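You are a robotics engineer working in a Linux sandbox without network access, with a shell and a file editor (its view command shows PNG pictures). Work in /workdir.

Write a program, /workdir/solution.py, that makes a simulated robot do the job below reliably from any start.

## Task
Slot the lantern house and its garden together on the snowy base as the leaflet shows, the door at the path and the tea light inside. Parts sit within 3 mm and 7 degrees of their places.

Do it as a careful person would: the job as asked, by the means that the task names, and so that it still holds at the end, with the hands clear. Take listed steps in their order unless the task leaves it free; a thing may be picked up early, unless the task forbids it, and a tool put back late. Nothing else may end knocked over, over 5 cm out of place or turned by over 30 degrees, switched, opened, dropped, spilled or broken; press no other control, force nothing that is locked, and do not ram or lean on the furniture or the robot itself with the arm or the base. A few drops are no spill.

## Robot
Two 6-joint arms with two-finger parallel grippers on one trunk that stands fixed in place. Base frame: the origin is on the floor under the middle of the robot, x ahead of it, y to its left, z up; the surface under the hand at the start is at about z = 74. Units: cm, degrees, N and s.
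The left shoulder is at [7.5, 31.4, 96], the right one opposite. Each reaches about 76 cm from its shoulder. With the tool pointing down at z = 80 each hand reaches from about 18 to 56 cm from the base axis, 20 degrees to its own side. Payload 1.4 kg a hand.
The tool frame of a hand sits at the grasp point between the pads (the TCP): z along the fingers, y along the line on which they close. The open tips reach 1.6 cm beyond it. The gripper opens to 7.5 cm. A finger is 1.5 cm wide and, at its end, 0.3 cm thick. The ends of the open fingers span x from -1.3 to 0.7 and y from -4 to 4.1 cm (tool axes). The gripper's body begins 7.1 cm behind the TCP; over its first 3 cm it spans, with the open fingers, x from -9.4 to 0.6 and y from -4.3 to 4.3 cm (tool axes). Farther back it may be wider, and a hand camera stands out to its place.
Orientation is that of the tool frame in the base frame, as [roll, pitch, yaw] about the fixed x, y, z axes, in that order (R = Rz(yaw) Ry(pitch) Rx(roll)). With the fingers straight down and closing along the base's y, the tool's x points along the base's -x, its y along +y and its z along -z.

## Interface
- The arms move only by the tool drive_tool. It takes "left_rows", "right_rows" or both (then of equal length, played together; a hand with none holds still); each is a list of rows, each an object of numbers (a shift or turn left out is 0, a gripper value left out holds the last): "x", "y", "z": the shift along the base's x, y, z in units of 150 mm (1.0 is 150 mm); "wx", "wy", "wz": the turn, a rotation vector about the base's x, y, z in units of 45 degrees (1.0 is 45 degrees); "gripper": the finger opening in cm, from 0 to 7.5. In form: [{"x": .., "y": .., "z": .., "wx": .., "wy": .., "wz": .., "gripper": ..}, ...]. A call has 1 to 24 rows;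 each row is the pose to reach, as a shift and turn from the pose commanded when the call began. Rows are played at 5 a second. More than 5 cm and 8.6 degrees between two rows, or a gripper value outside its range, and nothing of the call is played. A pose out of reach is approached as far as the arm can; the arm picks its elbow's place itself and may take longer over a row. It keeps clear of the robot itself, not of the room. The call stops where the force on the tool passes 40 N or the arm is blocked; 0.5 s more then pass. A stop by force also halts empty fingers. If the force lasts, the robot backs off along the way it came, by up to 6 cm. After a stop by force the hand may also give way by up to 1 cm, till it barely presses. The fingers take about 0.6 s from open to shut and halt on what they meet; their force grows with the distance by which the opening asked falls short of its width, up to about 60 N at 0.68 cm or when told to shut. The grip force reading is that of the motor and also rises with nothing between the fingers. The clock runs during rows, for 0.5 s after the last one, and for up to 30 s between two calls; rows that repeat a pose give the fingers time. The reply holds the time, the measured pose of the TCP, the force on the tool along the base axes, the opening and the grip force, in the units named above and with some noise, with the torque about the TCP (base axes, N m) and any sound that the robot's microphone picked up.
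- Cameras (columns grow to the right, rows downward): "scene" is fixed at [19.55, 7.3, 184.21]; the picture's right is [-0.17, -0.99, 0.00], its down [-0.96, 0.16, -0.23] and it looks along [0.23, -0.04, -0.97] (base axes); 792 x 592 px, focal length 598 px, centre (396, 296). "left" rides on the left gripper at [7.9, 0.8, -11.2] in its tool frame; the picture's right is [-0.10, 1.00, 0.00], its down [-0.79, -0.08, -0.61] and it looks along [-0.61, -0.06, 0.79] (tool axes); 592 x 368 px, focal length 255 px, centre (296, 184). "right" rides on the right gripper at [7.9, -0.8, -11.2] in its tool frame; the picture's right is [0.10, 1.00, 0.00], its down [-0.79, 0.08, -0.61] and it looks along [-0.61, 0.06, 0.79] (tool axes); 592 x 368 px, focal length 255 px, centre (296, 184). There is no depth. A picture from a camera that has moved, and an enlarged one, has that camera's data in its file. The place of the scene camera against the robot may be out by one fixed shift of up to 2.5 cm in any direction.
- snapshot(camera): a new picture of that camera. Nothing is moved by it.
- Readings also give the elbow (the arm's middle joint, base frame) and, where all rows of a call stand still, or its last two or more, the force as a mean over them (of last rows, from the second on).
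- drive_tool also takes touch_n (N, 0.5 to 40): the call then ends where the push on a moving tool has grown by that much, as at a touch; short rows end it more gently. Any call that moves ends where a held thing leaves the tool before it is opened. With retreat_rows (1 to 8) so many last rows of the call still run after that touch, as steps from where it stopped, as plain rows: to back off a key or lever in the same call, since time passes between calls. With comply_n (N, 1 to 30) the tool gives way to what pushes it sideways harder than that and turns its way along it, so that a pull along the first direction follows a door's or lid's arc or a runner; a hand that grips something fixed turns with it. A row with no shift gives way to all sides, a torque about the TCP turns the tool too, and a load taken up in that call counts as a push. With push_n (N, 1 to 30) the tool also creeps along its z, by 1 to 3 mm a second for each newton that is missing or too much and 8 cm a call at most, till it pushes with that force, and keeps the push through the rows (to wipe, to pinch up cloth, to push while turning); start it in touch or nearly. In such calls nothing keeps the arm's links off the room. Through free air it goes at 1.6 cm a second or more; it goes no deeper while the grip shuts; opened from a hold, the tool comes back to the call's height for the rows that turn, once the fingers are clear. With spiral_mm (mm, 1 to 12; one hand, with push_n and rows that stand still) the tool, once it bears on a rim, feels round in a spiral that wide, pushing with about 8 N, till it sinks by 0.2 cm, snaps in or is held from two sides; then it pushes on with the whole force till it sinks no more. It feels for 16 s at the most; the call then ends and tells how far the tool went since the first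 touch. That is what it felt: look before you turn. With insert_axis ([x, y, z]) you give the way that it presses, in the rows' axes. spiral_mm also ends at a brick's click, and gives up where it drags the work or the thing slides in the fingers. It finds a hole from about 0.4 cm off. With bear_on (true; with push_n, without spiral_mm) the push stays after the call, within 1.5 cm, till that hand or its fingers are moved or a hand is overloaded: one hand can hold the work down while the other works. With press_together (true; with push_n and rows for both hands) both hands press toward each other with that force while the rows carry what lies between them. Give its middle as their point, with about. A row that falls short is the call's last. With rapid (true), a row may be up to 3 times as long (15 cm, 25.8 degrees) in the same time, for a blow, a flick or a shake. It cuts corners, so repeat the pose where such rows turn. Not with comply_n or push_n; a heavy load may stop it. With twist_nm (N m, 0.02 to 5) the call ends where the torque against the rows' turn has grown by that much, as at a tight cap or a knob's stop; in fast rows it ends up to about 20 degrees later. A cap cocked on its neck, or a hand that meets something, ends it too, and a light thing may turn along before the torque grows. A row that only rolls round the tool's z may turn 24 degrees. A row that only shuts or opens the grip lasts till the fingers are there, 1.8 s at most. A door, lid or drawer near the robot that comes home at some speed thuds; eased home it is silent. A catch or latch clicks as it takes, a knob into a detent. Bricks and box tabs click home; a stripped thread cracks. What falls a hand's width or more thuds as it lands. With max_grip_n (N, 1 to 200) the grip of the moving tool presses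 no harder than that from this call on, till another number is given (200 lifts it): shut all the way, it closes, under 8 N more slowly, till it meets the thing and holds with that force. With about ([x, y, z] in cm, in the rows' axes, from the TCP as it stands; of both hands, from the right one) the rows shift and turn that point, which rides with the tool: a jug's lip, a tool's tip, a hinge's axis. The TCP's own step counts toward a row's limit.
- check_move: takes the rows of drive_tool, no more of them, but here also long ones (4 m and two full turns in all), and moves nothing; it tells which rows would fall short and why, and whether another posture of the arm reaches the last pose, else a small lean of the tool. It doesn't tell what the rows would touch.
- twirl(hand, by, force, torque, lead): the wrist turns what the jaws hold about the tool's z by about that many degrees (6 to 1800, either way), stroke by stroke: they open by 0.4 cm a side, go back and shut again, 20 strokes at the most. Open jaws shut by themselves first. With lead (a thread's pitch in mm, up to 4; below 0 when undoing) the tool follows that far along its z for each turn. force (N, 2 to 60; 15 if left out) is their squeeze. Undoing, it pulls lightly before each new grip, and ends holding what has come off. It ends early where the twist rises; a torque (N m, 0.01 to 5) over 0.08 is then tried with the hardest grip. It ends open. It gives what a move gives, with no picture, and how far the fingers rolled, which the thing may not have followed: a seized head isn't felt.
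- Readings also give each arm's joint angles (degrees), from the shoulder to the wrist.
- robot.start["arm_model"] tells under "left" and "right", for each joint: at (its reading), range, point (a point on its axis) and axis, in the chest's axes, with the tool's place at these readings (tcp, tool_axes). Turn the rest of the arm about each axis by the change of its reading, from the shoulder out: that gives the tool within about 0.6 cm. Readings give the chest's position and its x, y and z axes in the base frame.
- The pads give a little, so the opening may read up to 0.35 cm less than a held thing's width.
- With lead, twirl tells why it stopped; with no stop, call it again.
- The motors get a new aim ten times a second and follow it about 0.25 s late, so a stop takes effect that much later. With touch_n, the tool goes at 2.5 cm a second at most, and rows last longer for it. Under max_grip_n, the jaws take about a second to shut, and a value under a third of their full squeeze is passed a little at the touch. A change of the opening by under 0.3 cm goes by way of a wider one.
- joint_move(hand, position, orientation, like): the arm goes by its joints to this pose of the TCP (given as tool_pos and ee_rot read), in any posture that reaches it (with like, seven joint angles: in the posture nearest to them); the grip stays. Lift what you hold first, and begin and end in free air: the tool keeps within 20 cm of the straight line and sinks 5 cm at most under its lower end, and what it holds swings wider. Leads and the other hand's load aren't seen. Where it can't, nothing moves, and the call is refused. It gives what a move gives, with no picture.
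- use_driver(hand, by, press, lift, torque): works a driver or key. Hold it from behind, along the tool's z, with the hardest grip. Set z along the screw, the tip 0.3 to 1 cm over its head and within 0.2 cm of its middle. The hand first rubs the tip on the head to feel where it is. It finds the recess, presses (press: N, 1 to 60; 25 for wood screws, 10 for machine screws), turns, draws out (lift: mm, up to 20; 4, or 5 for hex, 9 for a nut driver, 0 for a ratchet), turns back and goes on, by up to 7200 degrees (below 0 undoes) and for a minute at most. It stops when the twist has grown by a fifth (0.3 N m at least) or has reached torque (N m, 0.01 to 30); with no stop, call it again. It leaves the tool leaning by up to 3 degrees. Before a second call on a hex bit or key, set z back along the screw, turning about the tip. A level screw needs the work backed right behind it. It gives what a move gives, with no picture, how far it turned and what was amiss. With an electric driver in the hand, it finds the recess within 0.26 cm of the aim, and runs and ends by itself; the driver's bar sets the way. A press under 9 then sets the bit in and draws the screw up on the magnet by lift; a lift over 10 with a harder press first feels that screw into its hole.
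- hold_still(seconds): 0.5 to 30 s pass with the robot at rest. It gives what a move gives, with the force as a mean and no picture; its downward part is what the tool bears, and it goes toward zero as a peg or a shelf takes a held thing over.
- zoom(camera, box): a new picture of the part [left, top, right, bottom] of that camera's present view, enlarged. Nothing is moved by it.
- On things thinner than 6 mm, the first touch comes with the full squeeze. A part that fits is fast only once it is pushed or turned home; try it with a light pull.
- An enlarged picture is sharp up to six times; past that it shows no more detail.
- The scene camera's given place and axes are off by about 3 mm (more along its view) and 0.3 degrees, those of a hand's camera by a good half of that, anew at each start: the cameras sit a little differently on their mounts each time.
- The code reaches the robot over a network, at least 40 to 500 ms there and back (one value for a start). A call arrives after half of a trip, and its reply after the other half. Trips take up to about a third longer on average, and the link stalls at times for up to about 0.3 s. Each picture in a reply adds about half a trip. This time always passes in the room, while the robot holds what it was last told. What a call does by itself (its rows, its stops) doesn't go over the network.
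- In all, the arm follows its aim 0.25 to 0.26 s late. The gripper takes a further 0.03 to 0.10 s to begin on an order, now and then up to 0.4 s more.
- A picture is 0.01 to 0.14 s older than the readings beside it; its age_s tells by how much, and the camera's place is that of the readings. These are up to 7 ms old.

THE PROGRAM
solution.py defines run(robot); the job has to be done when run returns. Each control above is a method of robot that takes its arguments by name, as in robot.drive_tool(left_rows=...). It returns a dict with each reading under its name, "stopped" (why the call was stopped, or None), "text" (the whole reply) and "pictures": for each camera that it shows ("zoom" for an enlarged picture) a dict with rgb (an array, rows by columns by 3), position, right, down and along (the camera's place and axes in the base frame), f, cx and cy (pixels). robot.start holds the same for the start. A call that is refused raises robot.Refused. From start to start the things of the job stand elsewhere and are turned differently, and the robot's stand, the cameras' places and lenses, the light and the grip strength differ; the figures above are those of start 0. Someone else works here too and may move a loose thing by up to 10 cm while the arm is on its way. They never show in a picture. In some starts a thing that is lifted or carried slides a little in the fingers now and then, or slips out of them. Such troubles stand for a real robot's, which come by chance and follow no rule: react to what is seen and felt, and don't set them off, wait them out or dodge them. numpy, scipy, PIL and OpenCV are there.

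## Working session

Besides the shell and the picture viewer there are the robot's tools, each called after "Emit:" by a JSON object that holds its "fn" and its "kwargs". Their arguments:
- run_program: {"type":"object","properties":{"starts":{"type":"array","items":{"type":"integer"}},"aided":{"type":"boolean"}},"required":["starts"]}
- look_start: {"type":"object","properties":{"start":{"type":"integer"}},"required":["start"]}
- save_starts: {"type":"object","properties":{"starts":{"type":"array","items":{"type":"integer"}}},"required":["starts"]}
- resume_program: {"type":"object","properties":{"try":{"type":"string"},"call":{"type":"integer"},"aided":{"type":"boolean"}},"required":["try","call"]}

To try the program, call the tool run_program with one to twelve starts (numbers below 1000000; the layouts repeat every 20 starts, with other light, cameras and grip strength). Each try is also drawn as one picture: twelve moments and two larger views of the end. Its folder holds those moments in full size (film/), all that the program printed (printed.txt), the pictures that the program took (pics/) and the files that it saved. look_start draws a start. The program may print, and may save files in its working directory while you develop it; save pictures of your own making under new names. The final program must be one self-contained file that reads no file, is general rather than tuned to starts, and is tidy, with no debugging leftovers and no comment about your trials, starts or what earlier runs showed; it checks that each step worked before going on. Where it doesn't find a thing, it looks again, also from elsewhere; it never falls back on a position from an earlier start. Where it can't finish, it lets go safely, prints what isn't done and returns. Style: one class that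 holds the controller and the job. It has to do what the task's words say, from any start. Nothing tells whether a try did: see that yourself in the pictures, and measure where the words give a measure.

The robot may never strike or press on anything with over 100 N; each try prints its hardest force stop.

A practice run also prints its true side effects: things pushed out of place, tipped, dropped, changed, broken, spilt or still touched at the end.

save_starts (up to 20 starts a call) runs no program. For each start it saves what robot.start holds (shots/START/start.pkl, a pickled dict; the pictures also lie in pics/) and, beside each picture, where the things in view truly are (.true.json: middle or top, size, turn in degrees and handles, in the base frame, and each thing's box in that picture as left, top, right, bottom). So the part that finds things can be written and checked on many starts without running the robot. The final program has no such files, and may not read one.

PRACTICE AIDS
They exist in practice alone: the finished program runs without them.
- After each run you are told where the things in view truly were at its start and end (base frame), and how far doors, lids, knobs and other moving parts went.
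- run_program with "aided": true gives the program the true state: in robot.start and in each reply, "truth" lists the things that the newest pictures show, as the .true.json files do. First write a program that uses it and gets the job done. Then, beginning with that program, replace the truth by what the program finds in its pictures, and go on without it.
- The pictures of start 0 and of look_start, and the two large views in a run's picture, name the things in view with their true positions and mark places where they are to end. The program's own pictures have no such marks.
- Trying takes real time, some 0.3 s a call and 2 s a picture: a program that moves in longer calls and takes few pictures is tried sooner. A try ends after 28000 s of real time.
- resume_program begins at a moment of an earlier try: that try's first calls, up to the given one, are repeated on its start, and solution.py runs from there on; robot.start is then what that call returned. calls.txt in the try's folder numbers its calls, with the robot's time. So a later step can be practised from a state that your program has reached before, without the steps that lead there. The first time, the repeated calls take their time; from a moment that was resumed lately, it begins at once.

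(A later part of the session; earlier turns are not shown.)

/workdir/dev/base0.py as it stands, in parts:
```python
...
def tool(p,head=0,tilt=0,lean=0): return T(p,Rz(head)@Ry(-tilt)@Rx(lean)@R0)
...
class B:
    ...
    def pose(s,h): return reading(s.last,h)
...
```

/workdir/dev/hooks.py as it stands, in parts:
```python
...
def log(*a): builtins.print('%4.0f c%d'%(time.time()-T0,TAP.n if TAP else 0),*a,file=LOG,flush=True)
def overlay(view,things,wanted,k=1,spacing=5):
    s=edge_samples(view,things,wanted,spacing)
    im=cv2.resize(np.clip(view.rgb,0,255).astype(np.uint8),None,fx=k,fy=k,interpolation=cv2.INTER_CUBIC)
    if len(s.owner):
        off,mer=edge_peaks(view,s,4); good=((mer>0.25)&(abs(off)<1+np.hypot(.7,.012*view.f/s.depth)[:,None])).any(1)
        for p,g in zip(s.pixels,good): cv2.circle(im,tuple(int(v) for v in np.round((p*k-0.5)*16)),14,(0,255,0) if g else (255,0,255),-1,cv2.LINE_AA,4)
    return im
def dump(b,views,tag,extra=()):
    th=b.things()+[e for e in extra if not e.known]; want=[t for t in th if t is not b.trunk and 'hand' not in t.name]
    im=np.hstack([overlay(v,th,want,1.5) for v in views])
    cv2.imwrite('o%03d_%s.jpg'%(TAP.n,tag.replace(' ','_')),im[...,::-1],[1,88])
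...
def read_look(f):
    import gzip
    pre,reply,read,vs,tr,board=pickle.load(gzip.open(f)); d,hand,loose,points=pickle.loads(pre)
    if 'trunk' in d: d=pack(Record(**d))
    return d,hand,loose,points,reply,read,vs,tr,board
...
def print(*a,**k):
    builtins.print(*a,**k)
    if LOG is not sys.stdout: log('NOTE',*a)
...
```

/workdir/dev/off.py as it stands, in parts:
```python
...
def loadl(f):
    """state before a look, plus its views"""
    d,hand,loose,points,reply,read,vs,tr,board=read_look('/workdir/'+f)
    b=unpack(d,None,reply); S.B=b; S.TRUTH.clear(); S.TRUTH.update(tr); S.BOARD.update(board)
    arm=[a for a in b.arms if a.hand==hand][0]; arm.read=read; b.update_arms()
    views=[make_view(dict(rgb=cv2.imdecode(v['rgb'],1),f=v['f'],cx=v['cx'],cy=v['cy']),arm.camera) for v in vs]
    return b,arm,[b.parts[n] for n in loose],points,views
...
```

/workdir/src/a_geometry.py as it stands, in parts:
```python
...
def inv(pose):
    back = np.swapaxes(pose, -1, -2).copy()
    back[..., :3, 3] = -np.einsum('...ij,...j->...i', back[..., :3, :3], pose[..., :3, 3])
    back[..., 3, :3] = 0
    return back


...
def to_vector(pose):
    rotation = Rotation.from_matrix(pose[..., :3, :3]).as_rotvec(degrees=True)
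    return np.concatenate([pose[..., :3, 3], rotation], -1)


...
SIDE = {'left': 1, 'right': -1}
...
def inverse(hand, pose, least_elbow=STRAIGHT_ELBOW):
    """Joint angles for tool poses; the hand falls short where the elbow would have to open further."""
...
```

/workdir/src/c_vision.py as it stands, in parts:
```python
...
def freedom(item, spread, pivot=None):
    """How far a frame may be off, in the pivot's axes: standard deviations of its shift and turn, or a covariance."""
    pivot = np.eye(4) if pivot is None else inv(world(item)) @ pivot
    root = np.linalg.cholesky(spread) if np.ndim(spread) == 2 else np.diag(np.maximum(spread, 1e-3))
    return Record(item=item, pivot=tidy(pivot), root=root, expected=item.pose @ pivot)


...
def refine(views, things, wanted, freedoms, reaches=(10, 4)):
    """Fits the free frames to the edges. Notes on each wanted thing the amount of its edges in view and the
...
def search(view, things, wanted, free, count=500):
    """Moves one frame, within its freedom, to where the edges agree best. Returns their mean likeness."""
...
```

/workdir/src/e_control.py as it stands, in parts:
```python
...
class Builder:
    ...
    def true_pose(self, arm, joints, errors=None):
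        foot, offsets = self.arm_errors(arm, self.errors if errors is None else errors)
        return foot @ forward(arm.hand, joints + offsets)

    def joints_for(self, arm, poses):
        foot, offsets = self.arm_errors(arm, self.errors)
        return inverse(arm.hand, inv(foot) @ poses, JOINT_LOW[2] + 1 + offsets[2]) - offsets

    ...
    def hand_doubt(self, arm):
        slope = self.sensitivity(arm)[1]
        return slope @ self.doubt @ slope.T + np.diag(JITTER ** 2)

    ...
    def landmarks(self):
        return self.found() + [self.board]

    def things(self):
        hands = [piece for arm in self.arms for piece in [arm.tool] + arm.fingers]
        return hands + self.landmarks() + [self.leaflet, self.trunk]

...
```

```bash
cd /workdir; cat dev/hooks.py dev/make.sh dev/off.py dev/v.py dev/raw.py dev/brief.sh dev/ed.py; nproc; free -g
```

```text
# ---- dev hooks
import time, pickle, json, os, traceback
np.set_printoptions(precision=2,suppress=True,linewidth=220)
TRUTH={}
class Tap:
    def __init__(s,r): s.r=r; s.start=r.start; s.Refused=r.Refused; s.n=0; s.pics=0; s.note(r.start)
    def note(s,rep):
        if rep.get('truth'):
            seen={}
            for t in rep['truth']: seen.setdefault(t['name'],[]).append(t)
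            TRUTH.update(seen)
        if 'clock' in rep: s.clock=rep['clock']
    def __getattr__(s,k):
        f=getattr(s.r,k)
        def g(**kw):
            rep=f(**kw); s.n+=1; s.pics+=k in('snapshot','zoom'); s.note(rep)
            if k=='drive_tool':
                extra=[l for l in rep['text'].split('\n') if l.strip() and not l.startswith(('left_','right_','chest','clock')) and 'joints allow' not in l]
                if extra: log('   !',' | '.join(extra).replace('; the commanded pose is now the measured one','')[:150])
            return rep
        return g
LOG=open('log.txt','w'); T0=time.time(); TAP=None
import builtins
def log(*a): builtins.print('%4.0f c%d'%(time.time()-T0,TAP.n if TAP else 0),*a,file=LOG,flush=True)
def overlay(view,things,wanted,k=1,spacing=5):
    s=edge_samples(view,things,wanted,spacing)
    im=cv2.resize(np.clip(view.rgb,0,255).astype(np.uint8),None,fx=k,fy=k,interpolation=cv2.INTER_CUBIC)
    if len(s.owner):
        off,mer=edge_peaks(view,s,4); good=((mer>0.25)&(abs(off)<1+np.hypot(.7,.012*view.f/s.depth)[:,None])).any(1)
        for p,g in zip(s.pixels,good): cv2.circle(im,tuple(int(v) for v in np.round((p*k-0.5)*16)),14,(0,255,0) if g else (255,0,255),-1,cv2.LINE_AA,4)
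    return im
def dump(b,views,tag,extra=()):
    th=b.things()+[e for e in extra if not e.known]; want=[t for t in th if t is not b.trunk and 'hand' not in t.name]
    im=np.hstack([overlay(v,th,want,1.5) for v in views])
    cv2.imwrite('o%03d_%s.jpg'%(TAP.n,tag.replace(' ','_')),im[...,::-1],[1,88])
def state(b,views,tag):
    d={k:v for k,v in vars(b).items() if k not in('robot','reply')}; d['reply']={k:v for k,v in b.reply.items() if k not in('pictures',)}
    vs=[Record(camera=v.camera,f=v.f,centre=v.centre,rgb=v.rgb.astype(np.uint8)) for v in views]
    import gzip; pickle.dump((d,vs,dict(TRUTH)),gzip.open('s%03d_%s.pk'%(TAP.n,tag.replace(' ','_')),'wb',1))
def pack(b):
    nm=lambda p:None if p is None else p.name
    return dict(placed=getattr(b,'base_placed',None),errors=b.errors.copy(),doubt=b.doubt.copy(),leaflet=(b.leaflet.pose,b.leaflet.share,b.leaflet.amount),
        arms=[dict(command=a.command,read=a.read,mount=a.mount,cam=a.camera.pose,load=nm(a.load),origin=getattr(a,'origin',None),width=a.width,parked=a.parked) for a in b.arms],
        parts={n:dict(pose=i.pose,parent=nm(i.parent),known=i.known,seen=getattr(i,'seen',i.known or i.flat),lead=i.lead,share=i.share,amount=i.amount) for n,i in b.parts.items()})
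def unpack(st,robot,reply):
    b=Builder.__new__(Builder)
    fake=Record(start=dict(reply,pictures={h:dict(position=[0,0,0],right=[1,0,0],down=[0,1,0],along=[0,0,1]) for h in SIDE}))
    Builder.__init__(b,fake); b.robot=robot; b.errors,b.doubt=st['errors'],st['doubt']; b.leaflet.pose,b.leaflet.share,b.leaflet.amount=st['leaflet']
    frames={**b.frames,**{a.tool.name:a.tool for a in b.arms},None:None}
    for a,d in zip(b.arms,st['arms']):
        a.command,a.read,a.mount,a.camera.pose,a.load,a.width,a.parked=d['command'],d['read'],d['mount'],d['cam'],frames[d['load']],d['width'],d['parked']
    for n,d in st['parts'].items():
        i=b.parts[n]; i.pose,i.parent,i.known,i.lead,i.share,i.amount=d['pose'],frames[d['parent']],d['known'],d['lead'],d['share'],d['amount']
        i.seen=d.get('seen',i.known or i.flat)
    b.base_placed=st['placed'] if st.get('placed') is not None else b.parts['tea light'].parent is not None
    for a,d in zip(b.arms,st['arms']): a.origin=d.get('origin')
    b.update_arms(); return b
def read_look(f):
    import gzip
    pre,reply,read,vs,tr,board=pickle.load(gzip.open(f)); d,hand,loose,points=pickle.loads(pre)
    if 'trunk' in d: d=pack(Record(**d))
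    return d,hand,loose,points,reply,read,vs,tr,board
def resume(robot,f):
    global TAP,B
    d,hand,loose,points,reply,read,vs,tr,board=read_look('/workdir/runs/'+f)
    TRUTH.update(tr); BOARD.update(board); TAP=Tap(robot); TAP.n=int(f[-6:-3])-len(vs); B=unpack(d,TAP,reply)
    arm=[a for a in B.arms if a.hand==hand][0]; B.look(arm,[B.parts[n] for n in loose],points); return B,arm
def shot(arm,tag,zoom=None):
    p=TAP.snapshot(camera=arm.hand)['pictures'][arm.hand]
    if zoom is not None: p=TAP.zoom(camera=arm.hand,box=zoom)['pictures']['zoom']
    cv2.imwrite('x%03d_%s.png'%(TAP.n,tag),np.asarray(p['rgb'])[...,::-1])
KEY={'base':'snowy base','tea light':'battery tea light','roof':'folded roof','fence':'picket fence','gable':'gable wall','tabbed half':'tabbed tree half','pointed half':'pointed tree half','leaflet':'lantern house leaflet'}
BOARD={}
def truth_frame(robot):
    tr=robot.start.get('truth')
    if not tr: return
    g=lambda n:[t for t in tr if n in t['name']]
    if g('door') and len(g('gable'))==2:
        d=np.array(g('door')[0]['centre'][:2]); m=np.mean([t['centre'][:2] for t in g('gable')],0); v=d-m; yaw=np.degrees(np.arctan2(v[1],v[0])-np.arctan2(40.6,-3))
        BOARD['pose']=planar(*(d+m)/2,74.9,yaw)@shift(10.5,-1.2); return
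    if not g('board'): return
    b=g('board')[0]; yaw=b['yaw']+90
    if g('door') and len(g('gable'))==2:
        v=np.array(g('door')[0]['centre'][:2])-np.mean([t['centre'][:2] for t in g('gable')],0); yaw=np.degrees(np.arctan2(v[1],v[0])-np.arctan2(40.6,-3))
    BOARD['pose']=planar(*b['centre'][:2],74.9,yaw)
def versus(item):
    if not BOARD: return ''
    n=item.name.replace('first ','').replace('second ',''); L=TRUTH.get(KEY.get(n,n),[])
    if not L: return 'no truth'
    c=middle(item); P=apply(inv(BOARD['pose']),[t['centre'] for t in L]); i=norm(P-c,axis=1).argmin(); t=L[i]
    return 'err %s yaw %.1f/%.1f tilt %.1f/%s'%(c-P[i],yaw_of(world(item)),wrap(t['yaw']-yaw_of(BOARD['pose'])),tilt_of(world(item)),t['tilt'])
def patch(name,after):
    f=getattr(Builder,name)
    def g(self,*a,**k):
        t=time.time(); r=f(self,*a,**k); after(self,r,time.time()-t,*a,**k); return r
    setattr(Builder,name,g)
_look=Builder.look; VIEWS=[]
patch('picture',lambda s,r,t,*a:VIEWS.__setitem__(slice(None),[r])); patch('close_up',lambda s,r,t,*a:VIEWS.append(r))
def look(self,arm,loose,points=None):
    t=time.time(); p=arm.tool.pose.copy(); before=[world(i) for i in loose]
    if SAVE: pre=pickle.dumps((pack(self),arm.hand,[i.name for i in loose],points))
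    r=_look(self,arm,loose,points)
    log('  look',arm.hand,r is not None,to_vector(inv(p)@arm.tool.pose),'board %.2f/%d'%(self.board.share,self.board.amount))
    for i,w in zip(loose,before):
        if i.amount>5: log('      ',i.name,'%.2f/%d'%(i.share,i.amount),to_vector(inv(w)@world(i)),versus(i))
    if SAVE:
        import gzip; pickle.dump((pre,{k:v for k,v in self.reply.items() if k!='pictures'},arm.read,[dict(f=v.f,cx=v.centre[0],cy=v.centre[1],rgb=cv2.imencode('.png',v.rgb.astype(np.uint8),[16,1])[1]) for v in VIEWS],dict(TRUTH),BOARD),gzip.open('l%03d.pk'%TAP.n,'wb',1))
    return r
Builder.look=look
_rec=recognise
def recognise(views,things,item,poses,rise,rock):
    t=time.time()
    _rec(views,things,item,poses,rise,rock); log('  recognise',item.name,len(poses),middle(item),'%.2f/%d'%(item.share,item.amount),versus(item),'%.1fs'%(time.time()-t))
_tw=compare_twin
def compare_twin(view,things,item):
    _tw(view,things,item); log('  twin',item.name,'lead %.0f %.2f/%d'%(item.lead,item.share,item.amount),versus(item))
patch('fit_camera',lambda s,r,t,arm:log('camera',arm.hand,to_vector(arm.camera.pose@inv(arm.mount)),np.array([f.share for f in arm.fingers])))
SAVE=True
import builtins
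def print(*a,**k):
    builtins.print(*a,**k)
    if LOG is not sys.stdout: log('NOTE',*a)
import sys
def before(name,first):
    f=getattr(Builder,name)
    def g(self,*a,**k): first(self,*a,**k); return f(self,*a,**k)
    setattr(Builder,name,g)
gv=lambda g:to_vector(g.pose@shift(z=FINGERTIP)@FINGERS_DOWN)
before('deliver',lambda s,item,w:log('STEP',item.name,w.step.on if w.step else 'HANDOVER',w.arm.hand,'%.1f'%w.cost,gv(w.grasp),'w %.1f'%w.grasp.width,*(() if w.step and w.step.on!='board' else (to_vector(w.goal),)),*(() if w.step else (gv(w.take),))))
before('carry_base',lambda s,w:log('STEP base',w.arm.hand,to_vector(w.path[0]),to_vector(w.path[-1])))
before('settle',lambda s,arm,goal:log('  hover',to_vector(inv(goal)@arm.tool.pose)))
before('survey',lambda s,*a:log('SURVEY',*a))
patch('feel_to',lambda s,r,t,arm,goal,*a:log('  feel left %.2f'%r,'F',s.reply[arm.hand+'_force']))
patch('set_fingers',lambda s,r,t,arm,o,*a:o==0 and log('  closed gap %.2f'%arm.gap))
patch('plan_route',lambda s,r,t,st:(t>5 or r.cost>=NO_WAY) and log('  route',st.name,'%.1f'%r.cost,'%.0fs'%t))
def _rv(s,r,t,st):
    it=s.parts[st.name]; d=to_vector(inv(world(s.frames[st.on])@st.seats)@world(it))
    log('  released',st.name,d[norm(d,axis=1).argmin()],'%.2f/%d'%(it.share,it.amount),'SITS' if it.parent else 'not seated')
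patch('review',_rv)
def _init(s,r,t,robot):
    global B; B=s
patch('__init__',_init)
_run=run
def run(robot):
    global TAP
    truth_frame(robot); TAP=Tap(robot)
    try: _run(TAP)
    except Exception: log(traceback.format_exc()); print('EXC')
    final(B)
def go_on(b,outlooks=0):
    b.get_ready=lambda:None
    if not outlooks:
        sv=b.survey
        def once(*a): b.survey=sv
        b.survey=once
    try: b.build()
    except InterruptedError as e: print('Stopping',e)
    b.finish(); print('undone',[e.name for e in b.undone()]); final(b)
def final(b):
    B0=TRUTH.get('snowy base')
    if not B0: return
    P=planar(*B0[0]['centre'][:2],B0[0]['centre'][2]+0.9,B0[0]['yaw'])
    for st in STEPS:
        it=b.parts[st.name]; n=st.name.replace('first ','').replace('second ',''); L=TRUTH.get(KEY.get(n,n),[])
        seat=(ROOF_SEAT if st.on=='roof' else np.eye(4))@st.seats[0]; c=apply(seat,[(it.shape.low+it.shape.high)/2])[0]
        if not L: continue
        Q=apply(inv(P),[t['centre'] for t in L])-c; i=norm(Q,axis=1).argmin()
        log('FINAL',st.name,Q[i],'yaw %.0f tilt %s'%(wrap(L[i]['yaw']-B0[0]['yaw']-yaw_of(seat)),L[i]['tilt']))
#!/bin/bash
cd /workdir; cat src/[a-g]_*.py dev/hooks.py $1 > solution.py; python3 -m pyflakes solution.py 2>/dev/null | head; python3 -c "import ast;ast.parse(open('solution.py').read())"
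import sys,gzip,pickle,os; sys.path.insert(0,'/workdir'); os.chdir('/tmp')
import solution as S
from solution import *
class Fake: n=0
S.TAP=Fake(); S.SAVE=False; S.LOG=sys.stdout
def load(f):
    d,vs,tr=pickle.load(gzip.open('/workdir/'+f)); b=Builder.__new__(Builder); vars(b).update(d); S.B=b; S.TRUTH.clear(); S.TRUTH.update(tr)
    views=[make_view(dict(rgb=v.rgb,f=v.f,cx=v.centre[0],cy=v.centre[1]),v.camera) for v in vs]
    return b,views
def armof(b,views): return [a for a in b.arms if a.camera is views[0].camera][0]
def loadl(f):
    """state before a look, plus its views"""
    d,hand,loose,points,reply,read,vs,tr,board=read_look('/workdir/'+f)
    b=unpack(d,None,reply); S.B=b; S.TRUTH.clear(); S.TRUTH.update(tr); S.BOARD.update(board)
    arm=[a for a in b.arms if a.hand==hand][0]; arm.read=read; b.update_arms()
    views=[make_view(dict(rgb=cv2.imdecode(v['rgb'],1),f=v['f'],cx=v['cx'],cy=v['cy']),arm.camera) for v in vs]
    return b,arm,[b.parts[n] for n in loose],points,views
def show(b,views,out,k=1.5,want=None):
    th=b.things(); want=want or [t for t in th if t is not b.trunk and 'hand' not in t.name]
    cv2.imwrite(out,np.hstack([overlay(v,th,want,k) for v in views])[...,::-1])
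import sys; sys.path.insert(0,'/workdir')
from dev.off import *
ims=[]
for f in sys.argv[1:]:
    b,arm,loose,points,views=loadl(f)
    it=iter(views); b.picture=lambda a:next(it); b.close_up=lambda *a:next(it)
    import time; t=time.time()
    S._look(b,arm,loose,points); print(f,[(i.name,round(i.share,2),to_vector(i.pose)) for i in loose],time.time()-t)
    th=b.things(); want=[t for t in th if t is not b.trunk and 'hand' not in t.name]
    ims.append(np.hstack([overlay(views[0],th,want,1.3)[:478,:769],cv2.resize(overlay(views[-1],th,want,1.3),(769,478))]))
cv2.imwrite('/tmp/m.png',np.vstack(ims)[...,::-1])
import sys; sys.path.insert(0,'/workdir')
from dev.off import *
ims=[]
for f in sys.argv[2:]:
    b,arm,loose,points,views=loadl(f); ims.append(cv2.resize(views[-1].rgb.astype(np.uint8),(740,460),interpolation=cv2.INTER_CUBIC))
c=int(sys.argv[1]); ims+=[ims[0]*0]*(-len(ims)%c)
cv2.imwrite('/tmp/m.png',np.vstack([np.hstack(ims[i:i+c]) for i in range(0,len(ims),c)])[...,::-1])
#!/bin/bash
grep -E 'STEP|!|fail|released|False|route|Error|NOTE|SURVEY' $1/log.txt | grep -v 'changed by as much' | cut -c6-${2:-150} | sed 's/  */ /g'
def edit(p,pairs):
    p='/workdir/src/'+p if '/' not in p else p
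    s=open(p).read()
    for a,b in pairs:
        assert a in s,(p,a)
        s=s.replace(a,b,1)
    open(p,'w').write(s)
def block(p,a,b,new):
    p='/workdir/src/'+p if '/' not in p else p
    s=open(p).read(); i=s.index(a); j=s.index(b,i) if b else len(s)
    open(p,'w').write(s[:i]+new+s[j:])
2
               total        used        free      shared  buff/cache   available
Mem:               3           0           3           0           0           3
Swap:              0           0           0
```

```bash
cd /workdir; export OMP_NUM_THREADS=1; grep -n "c4[5-9][0-9]\|c50[0-9]" runs/017_start46/log.txt | cut -c1-190 | tail -60
```

```text
428:1229 c452   look left True [ 0.12  0.05  0.01 -0.06  0.   -0.07] board 0.95/788
429:1229 c452        base 1.00/70 [-0.    0.01  0.    0.    0.   -0.03] err [-0.03 -0.04  0.05] yaw 135.1/135.2 tilt 0.0/0
430:1229 c452        roof 0.75/313 [-0.   -0.05  0.   -0.52  0.08 -0.01] err [ 0.08 -0.03 -0.11] yaw 135.6/135.2 tilt 1.3/0
431:1229 c452        chimney 0.81/158 [ 0.05  0.14 -0.09 -0.2  -0.03  0.04] err [ 0.11  0.01 -0.06] yaw 135.6/-43.8 tilt 1.0/1
432:1230 c452   hover [ 0.06 -0.09  0.   -0.29  0.35  0.17]
433:1236 c455   look left True [ 0.1   0.04 -0.04 -0.04  0.01 -0.06] board 0.94/764
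434:1236 c455        base 1.00/65 [-0.    0.01  0.    0.   -0.    0.01] err [-0.03 -0.05  0.05] yaw 135.1/135.2 tilt 0.0/0
435:1236 c455        roof 0.76/313 [-0.01 -0.    0.   -0.09  0.12 -0.12] err [ 0.08 -0.04 -0.11] yaw 135.5/135.2 tilt 1.3/0
436:1236 c455        chimney 0.80/158 [ 0.05  0.11 -0.01 -0.04  0.    0.04] err [ 0.08 -0.03 -0.12] yaw 135.6/-43.8 tilt 1.3/1
437:1240 c456   feel left 0.09 F [-0.2, -0.2, 0.6]
438:1245 c457    ! stopped in row 6 (left hand): the force on the tool changed by as much as was asked; the commanded pose now lies on the row's line, as far along as th
439:1250 c458    ! stopped in row 3 (left hand): the force on the tool changed by as much as was asked; the commanded pose now lies on the row's line, as far along as th
440:1250 c458   feel left 0.33 F [0.4, -0.6, 1.9]
441:1258 c462   look left True [ 0.2  -0.03 -0.06  0.17 -0.01 -0.04] board 0.95/757
442:1258 c462        base 1.00/67 [ 0.01 -0.    0.    0.   -0.    0.  ] err [-0.03 -0.04  0.05] yaw 135.1/135.2 tilt 0.0/0
443:1258 c462        roof 0.81/310 [-0.11 -0.08 -0.   -0.44  0.16 -0.53] err [ 0.09 -0.07 -0.01] yaw 135.0/135.2 tilt 1.8/0
444:1258 c462        chimney 0.79/185 [-0.11 -0.29 -0.01  0.06  0.18 -0.44] err [ 0.18  0.14 -0.18] yaw 135.0/-44.8 tilt 1.3/0
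445:1262 c464   look right True [ 0.01 -0.03  0.12 -0.12  0.   -0.06] board 0.87/569
446:1262 c464        chimney 0.64/65 [ 0.14 -0.01 -0.    0.88 -0.08  0.2 ] err [ 0.11  0.26 -0.18] yaw 135.2/-44.8 tilt 0.4/0
447:1262 c464   released chimney [ 0.13 -0.23 -0.01  1.37 -0.06  0.29] 0.64/65 SITS
448:1262 c464 STEP first tabbed half base left 0.8 [  0.    0.    5.7   0.  -10.    0. ] w 0.3
449:1276 c471   look left True [ 0.01 -0.06  0.   -0.28  0.05 -0.16] board 0.96/1288
450:1276 c471        first tabbed half 0.71/192 [0. 0. 0. 0. 0. 0.] err [ 0.05 -0.07  0.  ] yaw -90.0/-89.8 tilt 0.0/0
451:1282 c475   look left True [ 0.05 -0.   -0.04 -0.09 -0.   -0.18] board 0.96/1479
452:1282 c475        first tabbed half 0.81/186 [0. 0. 0. 0. 0. 0.] err [ 0.05 -0.07  0.  ] yaw -90.0/-89.8 tilt 0.0/0
453:1282 c475   hover [ 0.06  0.13 -0.01  0.24  0.06 -0.34]
454:1287 c478   look left True [-0.03 -0.02 -0.03  0.01 -0.04 -0.01] board 0.96/1495
455:1287 c478        first tabbed half 0.74/207 [0. 0. 0. 0. 0. 0.] err [ 0.05 -0.07  0.  ] yaw -90.0/-89.8 tilt 0.0/0
456:1287 c478   hover [ 0.05 -0.07 -0.03  0.03 -0.04  0.07]
457:1292 c481   look left True [ 0.02 -0.03 -0.05 -0.12 -0.04 -0.07] board 0.96/1476
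458:1292 c481        first tabbed half 0.75/188 [0. 0. 0. 0. 0. 0.] err [ 0.05 -0.07  0.  ] yaw -90.0/-89.8 tilt 0.0/0
459:1295 c482   feel left 0.07 F [-0.7, 0.9, 1.6]
460:1298 c484   look left True [ 0.03 -0.01 -0.04 -0.03 -0.05 -0.07] board 0.96/1366
461:1298 c484        first tabbed half 0.56/194 [0. 0. 0. 0. 0. 0.] err [ 0.05 -0.07  0.  ] yaw -90.0/-89.8 tilt 0.0/0
462:1301 c485   closed gap 0.26
463:1305 c486   feel left 0.13 F [0.1, 0.7, -1.1]
464:1320 c490   look left False [-0.17 -0.12 -0.1   0.21 -0.53 -0.05] board 0.22/550
465:1320 c490        base 0.00/53 [0. 0. 0. 0. 0. 0.] err [-0.03 -0.04  0.05] yaw 135.1/135.2 tilt 0.0/0
466:1320 c490        first tabbed half 0.40/70 [ 0.22 -0.15  0.13 -0.21 -0.53  0.02] err [ 2.01 -1.81  2.28] yaw -45.1/-44.8 tilt 2.6/3
467:1320 c490 NOTE the left camera did not find its bearings; looking round
468:1320 c490 SURVEY 2
469:1333 c493   look left True [-0.03 -0.06 -0.05 -0.01 -0.17  0.06] board 0.91/549
470:1333 c493        base 0.85/49 [ 0.06  0.17 -0.   -0.    0.   -0.41] err [-0.19 -0.12  0.05] yaw 134.7/135.2 tilt 0.0/0
471:1345 c496   look right True [-0.11 -0.01  0.04 -0.14 -0.3  -0.07] board 0.82/408
472:1345 c496        base 0.88/66 [-0.04 -0.08  0.   -0.   -0.    0.28] err [-0.1  -0.09  0.05] yaw 135.0/135.2 tilt 0.0/0
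473:1345 c496 STEP first tabbed half base left 0.5 [ 0.01  0.    5.6   0.   -9.94  0.  ] w 0.3
474:1370 c501   look left False [-0.09 -0.18 -0.07  0.54 -0.32 -0.15] board 0.25/566
475:1370 c501        base 0.05/53 [ 0.  0. -0.  0.  0.  0.] err [-0.1  -0.09  0.05] yaw 135.0/135.2 tilt 0.0/0
476:1370 c501        first tabbed half 0.37/70 [ 0.12 -0.25  0.08 -0.56 -0.32  0.05] err [ 2.49 -2.22  2.76] yaw -45.1/-44.8 tilt 3.4/3
477:1370 c501 NOTE the left camera did not find its bearings; looking round
478:1370 c501 SURVEY 2
479:1385 c504   look left True [-0.01 -0.07 -0.05  0.09 -0.01  0.01] board 0.88/641
480:1385 c504        base 0.90/81 [ 0.05  0.02 -0.   -0.    0.   -0.19] err [-0.15 -0.07  0.05] yaw 134.8/135.2 tilt 0.0/0
481:1395 c507   look right True [-0.14 -0.02  0.03 -0.02 -0.33 -0.04] board 0.85/339
482:1395 c507        base 0.87/61 [-0.09 -0.02  0.   -0.   -0.    0.43] err [-0.07 -0.12  0.05] yaw 135.2/135.2 tilt 0.0/0
483:1395 c507 STEP first tabbed half base left 0.5 [ 0.01  0.    5.6   0.   -9.94  0.  ] w 0.3
```

```bash
cd /workdir; export OMP_NUM_THREADS=1; bash dev/make.sh; cat > /tmp/a.py <<'E'
import sys; sys.path.insert(0,'/workdir')
from dev.off import *
import glob
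for f in sorted(glob.glob('/workdir/runs/017_start46/l4[5-9]*.pk')):
    b,arm,loose,points,views=loadl(f[9:])
    print(f[-7:],arm.hand,inverse(arm.hand,arm.read),'doubt',np.sqrt(np.diag(b.hand_doubt(arm))), b.reply[arm.hand+'_joint angles'])
print(b.errors[:3]); 
for a in b.arms: print(b.errors[a.first:a.first+18].reshape(3,6), np.sqrt(np.diag(b.doubt))[a.first:a.first+18].reshape(3,6))
E
python3 /tmp/a.py 2>&1 | tail -50
```

```text
l452.pk left [ 49.05  24.55  87.41  74.95 121.01  94.46] doubt [0.07 0.08 0.07 0.18 0.16 0.16] [48.9, 24.6, 0.0, 87.3, 74.9, 121.1, 94.2]
l455.pk left [ 49.14  24.17  87.92  74.62 121.41  94.64] doubt [0.06 0.07 0.06 0.16 0.15 0.15] [49.1, 24.2, 0.0, 87.9, 74.5, 121.5, 94.5]
l462.pk left [ 49.09  24.03  89.28  73.07 121.49  94.52] doubt [0.11 0.13 0.1  0.28 0.25 0.24] [49.0, 24.0, 0.0, 89.3, 73.0, 121.6, 94.3]
l464.pk right [ -9.71 -19.16 125.15  62.58  48.1  -71.52] doubt [0.04 0.04 0.04 0.11 0.11 0.11] [-9.8, -19.4, 0.0, 125.2, 62.6, 48.1, -71.6]
l471.pk left [  8.84  23.36  94.16  65.47  81.44 -81.69] doubt [0.12 0.15 0.11 0.34 0.27 0.22] [8.9, 23.5, 0.0, 94.0, 65.6, 81.5, -81.7]
l475.pk left [  9.    26.98 100.64  55.4   81.44 -81.53] doubt [0.1  0.13 0.09 0.29 0.23 0.19] [9.0, 27.1, 0.0, 100.5, 55.5, 81.5, -81.6]
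l478.pk left [  8.98  26.27 101.66  54.82  81.36 -81.9 ] doubt [0.06 0.08 0.06 0.18 0.15 0.14] [9.0, 26.5, 0.0, 101.4, 54.9, 81.4, -82.0]
l481.pk left [  9.07  26.44 101.31  54.9   81.38 -81.75] doubt [0.06 0.08 0.06 0.17 0.15 0.13] [9.1, 26.6, 0.0, 101.1, 55.0, 81.4, -81.8]
l484.pk left [  9.1   29.28 104.58  48.84  81.38 -81.75] doubt [0.09 0.12 0.08 0.25 0.2  0.17] [9.1, 29.4, 0.0, 104.4, 48.9, 81.4, -81.7]
l490.pk left [42.68 49.45 48.26 73.76 89.76 -2.92] doubt [0.15 0.13 0.12 0.27 0.35 0.21] [42.6, 49.7, 0.0, 48.0, 74.3, 90.0, -3.0]
l493.pk left [ 17.03  -6.74 106.26  81.23  90.17  -8.84] doubt [0.14 0.09 0.09 0.27 0.35 0.21] [17.0, -6.7, 0.0, 106.2, 81.2, 90.2, -8.9]
l496.pk right [ 21.57  -3.91 104.72  79.86  89.91  -5.55] doubt [0.13 0.1  0.09 0.27 0.35 0.21] [21.6, -4.0, 0.0, 104.7, 79.9, 90.0, -5.5]
[-43.91  -7.79  -0.38]
[[-0.42  0.88 -0.08 -4.03 -1.73  0.79]
 [ 0.01 -0.   -0.01 -0.01 -0.01 -0.  ]
 [ 0.2  -0.03  0.16  0.21 -1.05  0.  ]] [[0.86 0.13 0.13 0.12 0.08 0.06]
 [0.12 0.12 0.18 0.25 0.25 0.15]
 [0.94 0.28 0.05 0.08 0.13 0.1 ]]
[[-1.11  1.38 -0.46 -0.71 -1.79 -0.65]
 [-0.    0.    0.   -0.01  0.   -0.  ]
 [ 0.8  -0.09 -0.05 -0.22 -1.26 -0.01]] [[0.86 0.12 0.14 0.14 0.1  0.06]
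 [0.12 0.12 0.18 0.25 0.25 0.15]
 [0.95 0.28 0.06 0.09 0.13 0.1 ]]
```

```bash
cd /workdir; export OMP_NUM_THREADS=1; ls runs | tr '\n' ' '; du -sh runs; df -h /workdir | tail -1; cat > /tmp/a.py <<'E'
import sys; sys.path.insert(0,'/workdir')
from dev.off import *
import glob
for d in sorted(glob.glob('/workdir/runs/01[27]_*')):
    fs=sorted(glob.glob(d+'/l[0-9]*.pk'),key=lambda f:int(f.split('/l')[-1][:-3]))
    if not fs: continue
    st=read_look(fs[-1])[0]; e=st['errors']
    outs={'left':[],'right':[]}
    for f in fs:
        x=read_look(f); j=inverse(x[1],x[5]); outs[x[1]].append(180-j[1]-j[2]-j[3])
    print(d[-11:],e[3:9],e[21:27],'out L %.0f..%.0f R %.0f..%.0f'%(min(outs['left']),max(outs['left']),min(outs['right']),max(outs['right'])))
E
python3 /tmp/a.py 2>&1 | tail -50
```

```text
002_start0 003_start16 004_start16 005_start16 006_start16 007_start15 007_start22 007_start44 007_start7 008_start0 008_start12 008_start3 008_start7 009_start0 009_start12 009_start14 009_start2 009_start3 009_start7 010_start10 010_start8 011_start10 011_start7 011_start8 012_start20 012_start21 012_start23 012_start24 012_start25 012_start26 012_start29 012_start31 012_start32 012_start34 012_start37 012_start38 013_start25 014_start25 015_start25 016_start29 017_start46 017_start57 3.8G	runs
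/dev/vda        252G  5.3G   76G   7% /
012_start20 [ 0.1   0.27  0.06 -0.57  0.82  1.76] [-0.36  0.21  1.47 -1.71 -0.93 -1.04] out L -1..49 R -0..18
012_start21 [ 0.33  0.04  0.31 -3.86 -0.05 -0.34] [-0.89  0.72  0.66 -1.54 -0.17  3.01] out L -2..41 R -2..19
012_start23 [-0.13 -0.33  0.78  5.28 -1.75  1.51] [-0.27  0.83  0.35 -0.    0.9   2.54] out L -6..34 R -9..29
012_start24 [-3.26  0.41  0.53  2.17 -2.31  2.09] [ 3.23  0.69 -0.4   2.9   1.46  1.19] out L -1..18 R -3..40
012_start25 [ 1.02  0.98 -0.74 -0.89 -0.09  2.75] [-0.04 -0.9   0.93  1.97  1.86  1.37] out L -0..18 R -1..10
012_start26 [-0.42  0.9  -0.08 -3.71 -1.61  0.63] [-1.08 -0.11 -0.53 -0.08 -2.02 -0.46] out L -7..37 R 0..10
012_start29 [ 3.12  0.29  1.17 -5.38  0.83 -3.4 ] [-0.79 -1.03  0.62  2.2   1.93 -1.95] out L 0..26 R 0..10
012_start31 [ 5.13 -0.7  -0.8   1.5   2.37  1.07] [-4.72  1.24 -0.04  0.14 -0.95 -1.59] out L -1..14 R 0..29
012_start32 [ 4.54 -0.06 -0.1   3.02 -0.5  -1.32] [-5.14  0.06  0.7   1.91  0.05  0.1 ] out L -0..30 R -1..25
012_start34 [-3.06  0.92  0.73  0.8  -0.52  2.33] [ 2.62  0.86  0.07  2.03 -1.09  1.52] out L -2..25 R -0..21
012_start37 [-1.62  0.55 -0.37  1.71 -0.68 -0.98] [ 1.2   0.18  0.49  0.78 -1.16 -2.98] out L -0..35 R -1..33
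012_start38 [ 0.73 -0.51  1.46 -1.9  -1.3  -3.78] [-0.73  0.13  0.3   2.09  1.91 -1.19] out L -0..14 R -1..10
017_start46 [-1.56  0.91 -0.11 -4.04 -1.75  0.79] [ 0.06  1.32 -0.38 -0.75 -1.76 -0.66] out L -7..35 R -2..25
017_start57 [-4.28  0.52 -0.06  1.73 -0.77 -1.07] [ 3.95  0.38 -0.32  1.81 -0.96 -2.85] out L -4..52 R -7..41
```

```bash
cd /workdir; export OMP_NUM_THREADS=1; cat > /tmp/a.py <<'E'
import sys; sys.path.insert(0,'/workdir')
from dev.off import *
ims=[]
for f in ('runs/017_start46/l490.pk','runs/017_start46/l501.pk'):
    b,arm,loose,points,views=loadl(f)
    v=views[0]; p0=arm.tool.pose.copy()
    j=inverse(arm.hand,arm.read); best=None
    for k in (1,2,3):
        for dj in (-6,-4,4,6):
            jj=j.copy(); jj[k]+=dj; arm.tool.pose=b.true_pose(arm,jj)
            m=search(v,b.things(),b.landmarks(),freedom(arm.tool,[1,1,1,2,2,2]),2000)
            refine([v],b.things(),b.landmarks(),[freedom(arm.tool,[1,1,1,2,2,2])],(8,4))
            if best is None or b.board.share>best[0]: best=(b.board.share,arm.tool.pose.copy())
    arm.tool.pose=best[1]
    print(best[0],to_vector(inv(p0)@arm.tool.pose),b.joints_for(arm,arm.tool.pose)-j, b.reply['left_force'],b.reply['left_ft_torque'], b.reply['left_elbow'])
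    print(to_vector(arm.command),to_vector(arm.read))
    ims.append(overlay(v,b.things(),b.landmarks(),1.3))
cv2.imwrite('/tmp/m.png',np.hstack(ims)[...,::-1])
E
python3 /tmp/a.py 2>&1 | tail -50
```

```text
0.9538689452033481 [2.66 0.15 1.7  0.72 5.67 0.13] [-0.36  0.24  4.74  0.73 -0.53 -0.71] [-1.2, 0.3, 3.6] [0.02, 0.04, 0.01] [22.16, 15.0, 112.96]
[ 39.77  -0.72  90.77  67.54 160.54  -2.46] [ 40.19  -1.32  91.41  66.68 158.55  -4.71]
0.963278388773981 [ 3.53 -0.06  1.95  0.33  5.21  0.03] [ 0.01 -2.86 11.22 -3.13 -0.12 -0.27] [-1.0, -0.3, 7.9] [0.03, 0.01, -0.02] [22.5, 15.04, 113.26]
[ 39.73  -0.73  90.77  67.56 160.48  -2.43] [ 40.26  -1.57  91.47  66.46 158.18  -5.99]
```

View /tmp/m.png

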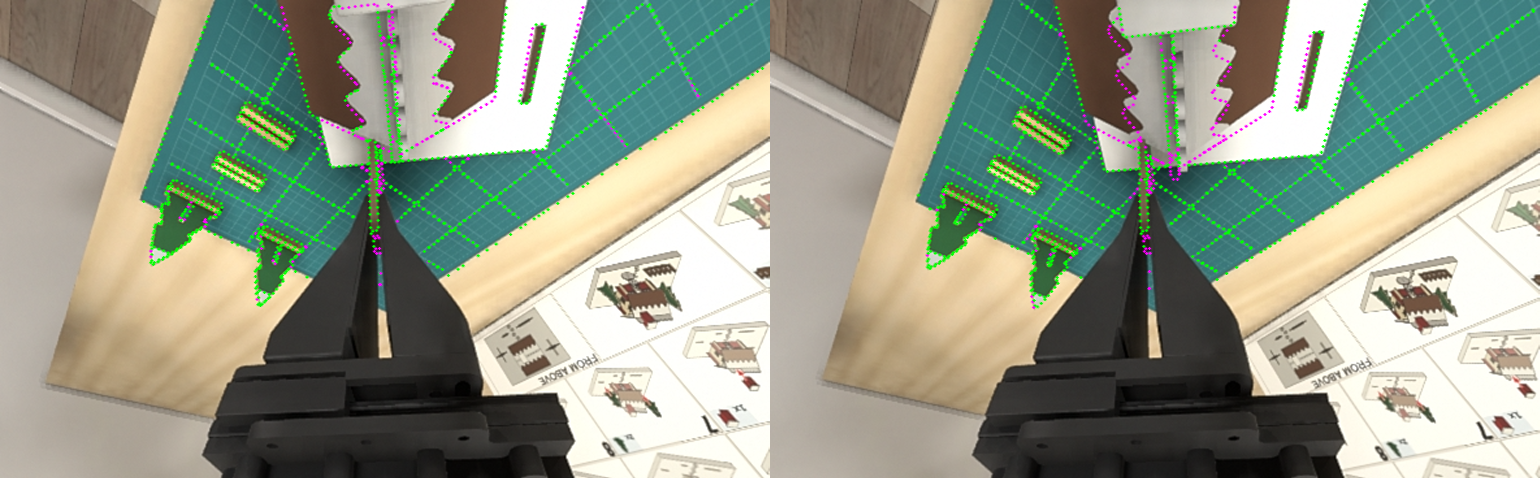

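```bash
cd /workdir; export OMP_NUM_THREADS=1; cat > /tmp/a.py <<'E'
import sys,re; sys.path.insert(0,'/workdir')
from dev.off import *
import glob
rows=[]
for d in sorted(glob.glob('/workdir/runs/01[27]_*')):
    for l in open(d+'/log.txt'):
        m=re.match(r'\s*\d+ c(\d+)\s+look (\w+) (\w+) \[(.*?)\] board (\S+)/(\d+)',l)
        if not m: continue
        f=d+'/l%03d.pk'%int(m[1])
        if not os.path.exists(f): continue
        x=read_look(f); j=inverse(x[1],x[5]); c=np.array(m[4].split(),float)
        cmd=[a for a,h in zip(x[0]['arms'],SIDE) if h==x[1]][0]['command']
        rows.append((d[-11:],int(m[1]),m[2],m[3],j,c,float(m[5]),inverse(x[1],cmd)-j,x[4][x[1]+'_force']))
pickle.dump(rows,open('/tmp/rows.pk','wb'))
for r in sorted(rows,key=lambda r:r[4][2])[:45]: print(r[0],r[1],r[2][0],r[3][0],r[4].round(0),r[5],r[6],r[7].round(1))
E
python3 /tmp/a.py 2>&1 | tail -50
```

```text
012_start23 408 r T [  66.   64.   14.   91.   96. -114.] [-0.06  0.04  0.19 -0.41 -0.03 -0.05] 0.94 [-0.1 -3.6  8.2 -4.3  0.3 -0.2]
012_start37 772 l T [ -0.  72.  19.  85. 100.  93.] [ 0.04  0.13  0.35 -0.38 -0.16 -0.1 ] 0.95 [-0.1 -1.8  3.3  1.6  0.1 -0.4]
012_start24 900 r T [ 57.  60.  22.  77. 103.  25.] [ 0.08  0.15  0.16 -0.07 -0.08 -0.11] 0.92 [ 0.2 -0.2  0.2  0.5  0.2  0.3]
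017_start57 628 r T [ 42.  54.  22.  86. 102.  38.] [-0.    0.06  0.21  0.09  0.28 -0.06] 0.96 [ 0.2  0.2 -0.3 -0.3  0.5  0.1]
012_start32 498 l T [43. 67. 22. 77. 95. 36.] [0.66 0.81 0.46 0.06 0.83 0.2 ] 0.83 [ 0.2 -0.5 -0.3 10.3 -0.1 -0.3]
012_start37 717 l T [ 58.  68.  24.  68. 124.  55.] [ 0.24  0.14  0.12 -0.36 -0.07  0.5 ] 0.95 [-0.2  0.4 -1.5  0.6  0.1 -0.5]
012_start31 513 r T [ 41.  58.  24.  86.  65. -53.] [-0.04 -0.17 -0.22  0.24  0.86  0.17] 0.9 [-0.1  1.1 -1.7  0.6 -0.7 -0.8]
017_start57 306 r T [  8.  68.  24.  62.  75. -17.] [ 0.2  -0.07  0.03 -0.02  0.37  0.15] 0.98 [ 0.  -2.5  4.5 -3.1 -0.6  0. ]
012_start20 97 l T [  24.   70.   24.   86.   89. -112.] [-0.06  0.05  0.07  0.05  0.24  0.23] 0.97 [ 0.2  1.  -1.6  0.9 -0.2  0.5]
017_start57 662 l T [ 58.  65.  25.  66. 125.  55.] [ 0.24 -0.2   0.18 -0.24 -0.15  0.34] 0.94 [-0.2  1.4 -3.   1.5 -0.1 -0.1]
012_start37 678 r T [40. 54. 26. 83. 99. 28.] [ 0.21  0.04  0.    0.05  0.2  -0.21] 0.95 [ 0.3  1.9 -4.2  2.6  0.8 -0.5]
017_start57 259 l T [ 50.  61.  27.  70. 113.  50.] [ 0.06  0.04  0.08 -0.37 -0.07  0.21] 0.94 [-0.  -0.5  1.3 -0.7  0.3 -0.1]
017_start57 727 l T [ -0.  63.  29.  83. 101.  93.] [ 0.23  0.13  0.09 -0.19 -0.2   0.06] 0.96 [ 0.2  3.4 -6.8  4.3  0.5  0.2]
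012_start24 526 r T [ 42.  54.  29.  85.  87. 103.] [ 0.09  0.29  0.08 -0.79 -0.04 -0.03] 0.87 [ 0.4 -1.4  2.5  2.2  0.8  0.9]
017_start57 412 r T [ 40.  56.  29.  68.  59. -45.] [-0.03 -0.04  0.04  0.06  0.32 -0.01] 0.94 [-0.4 -0.8  2.  -0.8 -0.5 -0.5]
017_start57 748 l T [ -1.  63.  29.  83. 100.  92.] [ 0.24  0.15  0.14 -0.21 -0.13  0.14] 0.96 [ 0.1  3.6 -7.2  4.1  0.6  0.4]
012_start37 827 l T [ -7.  66.  29.  82. 111.  86.] [ 0.25  0.03  0.15 -0.54 -0.51  0.15] 0.98 [-0.  -0.2  0.   0.1  0.2  0.1]
012_start37 321 l T [ 51.  60.  30.  69. 114.  50.] [ 0.17  0.05  0.08 -0.37 -0.05  0.31] 0.94 [-0.5 -0.  -0.4  0.2 -0.4 -0.3]
017_start57 804 l T [ -6.  65.  32.  81. 111.  87.] [ 0.38  0.17  0.08 -0.26 -0.56  0.17] 0.98 [-0.3  0.1 -0.6  0.2 -0.1 -0.2]
012_start23 598 r T [ 65.  48.  32.  80.  82. -23.] [-0.13  0.02 -0.03  0.17  0.15 -0.18] 0.93 [-0.2 -0.7  2.1 -1.1 -0.9 -0.2]
012_start21 493 l T [ 20.  65.  32.  73. 104.  50.] [ 0.29  0.2  -0.06  0.06  0.22  0.09] 0.98 [ 0.3  1.8 -4.   2.3  0.3 -0.2]
012_start24 118 l T [  27.   65.   33.   76.   99. -106.] [-0.26 -0.16  0.22  0.27  0.04  0.11] 0.95 [ 1.2 -0.1  1.  -1.3  3.9  1.8]
012_start21 187 l T [-0. 66. 34. 62. 85. -5.] [ 0.49  0.02 -0.04  0.05  0.19  0.08] 0.97 [-0.2  0.5 -1.4  0.7 -0.4 -0.2]
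012_start25 72 l T [ 26.  65.  34.  77.  82. -54.] [ 0.07 -0.14  0.09 -0.11  0.4  -0.04] 0.96 [-0.1 -1.   1.8 -0.9 -0.2 -0.4]
017_start57 458 l T [ 15.  72.  35.  24.  69. -17.] [ 0.75 -0.27  0.2   0.29  0.8  -0.49] 0.99 [ 0.   2.6 -5.5  2.3 -0.2  0.3]
017_start46 322 r T [55. 49. 35. 87. 93.  9.] [ 0.01 -0.09  0.15  0.29  0.26 -0.06] 0.93 [-0.1  0.5 -1.4  0.1 -0.6 -0.4]
017_start57 822 l T [ 24.  61.  35.  72.  73. -57.] [ 0.05 -0.13  0.19  0.05  0.05  0.07] 0.99 [-0.  -0.9  1.3 -0.5 -0.3 -0.4]
012_start21 191 l T [-0. 70. 35. 57. 86. -5.] [ 0.12  0.06 -0.08  0.29  0.45 -0.26] 0.96 [-0.3  1.7 -3.1  1.9 -0.5 -0.2]
012_start37 776 l T [ -0.  66.  35.  79. 100.  93.] [ 0.17 -0.03 -0.   -0.41 -0.07  0.24] 0.94 [-0.1 -0.9  1.1 -0.8  0.1 -0.5]
012_start21 194 l T [-0. 71. 35. 56. 85. -5.] [ 0.03 -0.14 -0.24 -0.18 -0.33  0.27] 0.99 [-0.2  0.3 -0.3 -0.  -0.6 -0.2]
012_start21 497 l T [ 21.  68.  36.  67. 104.  50.] [ 0.01  0.16 -0.01  0.08 -0.26 -0.19] 0.98 [ 0.2  1.4 -3.   1.8  0.1 -0.6]
012_start21 197 l T [-1. 70. 36. 55. 85. -5.] [ 0.06 -0.03 -0.13 -0.13 -0.22  0.1 ] 0.99 [-0.3 -0.1  0.4 -0.3 -0.8 -0.5]
012_start37 782 l T [ -1.  64.  37.  78. 100.  92.] [ 0.   -0.1  -0.03 -0.26 -0.17  0.  ] 0.96 [-0.1 -0.8  1.1 -0.7  0.3 -0.3]
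012_start25 134 l T [ 26.  63.  37.  75.  82. -53.] [ 0.1  -0.09  0.02 -0.13  0.27 -0.08] 0.95 [-0.1  0.4 -0.8  0.4 -0.4 -0.3]
012_start24 390 r T [53. 47. 38. 75. 96. 23.] [ 0.11  0.13  0.13  0.09  0.19 -0.16] 0.94 [ 0.1 -1.2  2.5 -1.6  0.  -0.1]
017_start57 206 l T [ 43.  55.  38.  72. 104.  45.] [-0.24  0.14  0.2  -0.57  0.    0.02] 0.92 [ 0.3 -0.1 -0.4  0.4  0.3  0.4]
012_start37 278 l T [ 44.  55.  38.  72. 104.  45.] [-0.1   0.17  0.09 -0.6  -0.15  0.14] 0.94 [ 0.  -0.5  0.8 -0.4  0.1  0.3]
012_start20 104 l T [  24.   69.   38.   74.   89. -112.] [ 0.15 -0.11  0.01 -0.06  0.13 -0.02] 0.94 [ 0.2  0.   0.3 -0.3 -0.5  0.7]
012_start25 100 l T [ 27.  63.  38.  74.  82. -53.] [ 0.14 -0.12  0.02 -0.18  0.42 -0.15] 0.91 [-0.2  0.4 -1.4  0.8 -0.1 -0.3]
012_start37 779 l T [ -1.  64.  38.  76. 100.  92.] [ 0.16 -0.07  0.   -0.25 -0.07  0.12] 0.96 [-0.  -0.3  0.1  0.1  0.2 -0.3]
017_start57 761 l T [ -1.  63.  38.  76. 101.  93.] [ 0.    0.04 -0.02 -0.08 -0.05 -0.13] 0.96 [ 0.3  0.9 -2.   1.   0.5  0.5]
012_start20 101 l T [  24.   69.   39.   73.   89. -112.] [ 0.07 -0.09  0.03 -0.06  0.16  0.01] 0.92 [ 0.2  0.2 -0.2  0.1 -0.3  0.4]
017_start57 310 r T [  9.  65.  39.  49.  75. -16.] [ 0.04 -0.17  0.07 -0.    0.18  0.21] 0.94 [ 0.1 -1.2  2.3 -2.  -0.6  0.2]
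017_start57 666 l T [ 59.  64.  39.  53. 124.  55.] [ 0.18 -0.09  0.05 -0.23  0.06  0.28] 0.95 [-0.3 -0.  -0.3 -0.1 -0.4 -0.3]
017_start57 755 l T [ -1.  63.  39.  76. 100.  93.] [ 0.08  0.04 -0.04 -0.04 -0.04 -0.05] 0.95 [ 0.2  1.3 -2.6  1.2  0.7  0.2]
```

```bash
cd /workdir; ls runs/017_start46 | grep -v '^l[0-9]' ; sed -n '484,504p' runs/017_start46/calls.txt | cut -c1-420; grep -n "stopped\|!" runs/017_start46/log.txt | sed -n '1,200p' | awk -F'c' '{print}' | grep -v "changed by as much" | cut -c1-200 | tail -20
```

```text
calls.txt
film
film.png
log.txt
pics
printed.txt
solution.py
484 723.7 s zoom
485 726.1 s drive_tool
486 728.2 s drive_tool
487 730.0 s drive_tool
488 733.1 s drive_tool
489 734.4 s drive_tool
490 734.6 s snapshot
491 737.9 s drive_tool
492 741.2 s drive_tool
493 741.4 s snapshot
494 744.4 s drive_tool
495 746.9 s drive_tool
496 747.1 s snapshot
497 750.1 s drive_tool
498 753.4 s drive_tool
499 756.7 s drive_tool
500 758.0 s drive_tool
501 758.2 s snapshot
502 762.3 s drive_tool
503 765.6 s drive_tool
504 765.8 s snapshot
```

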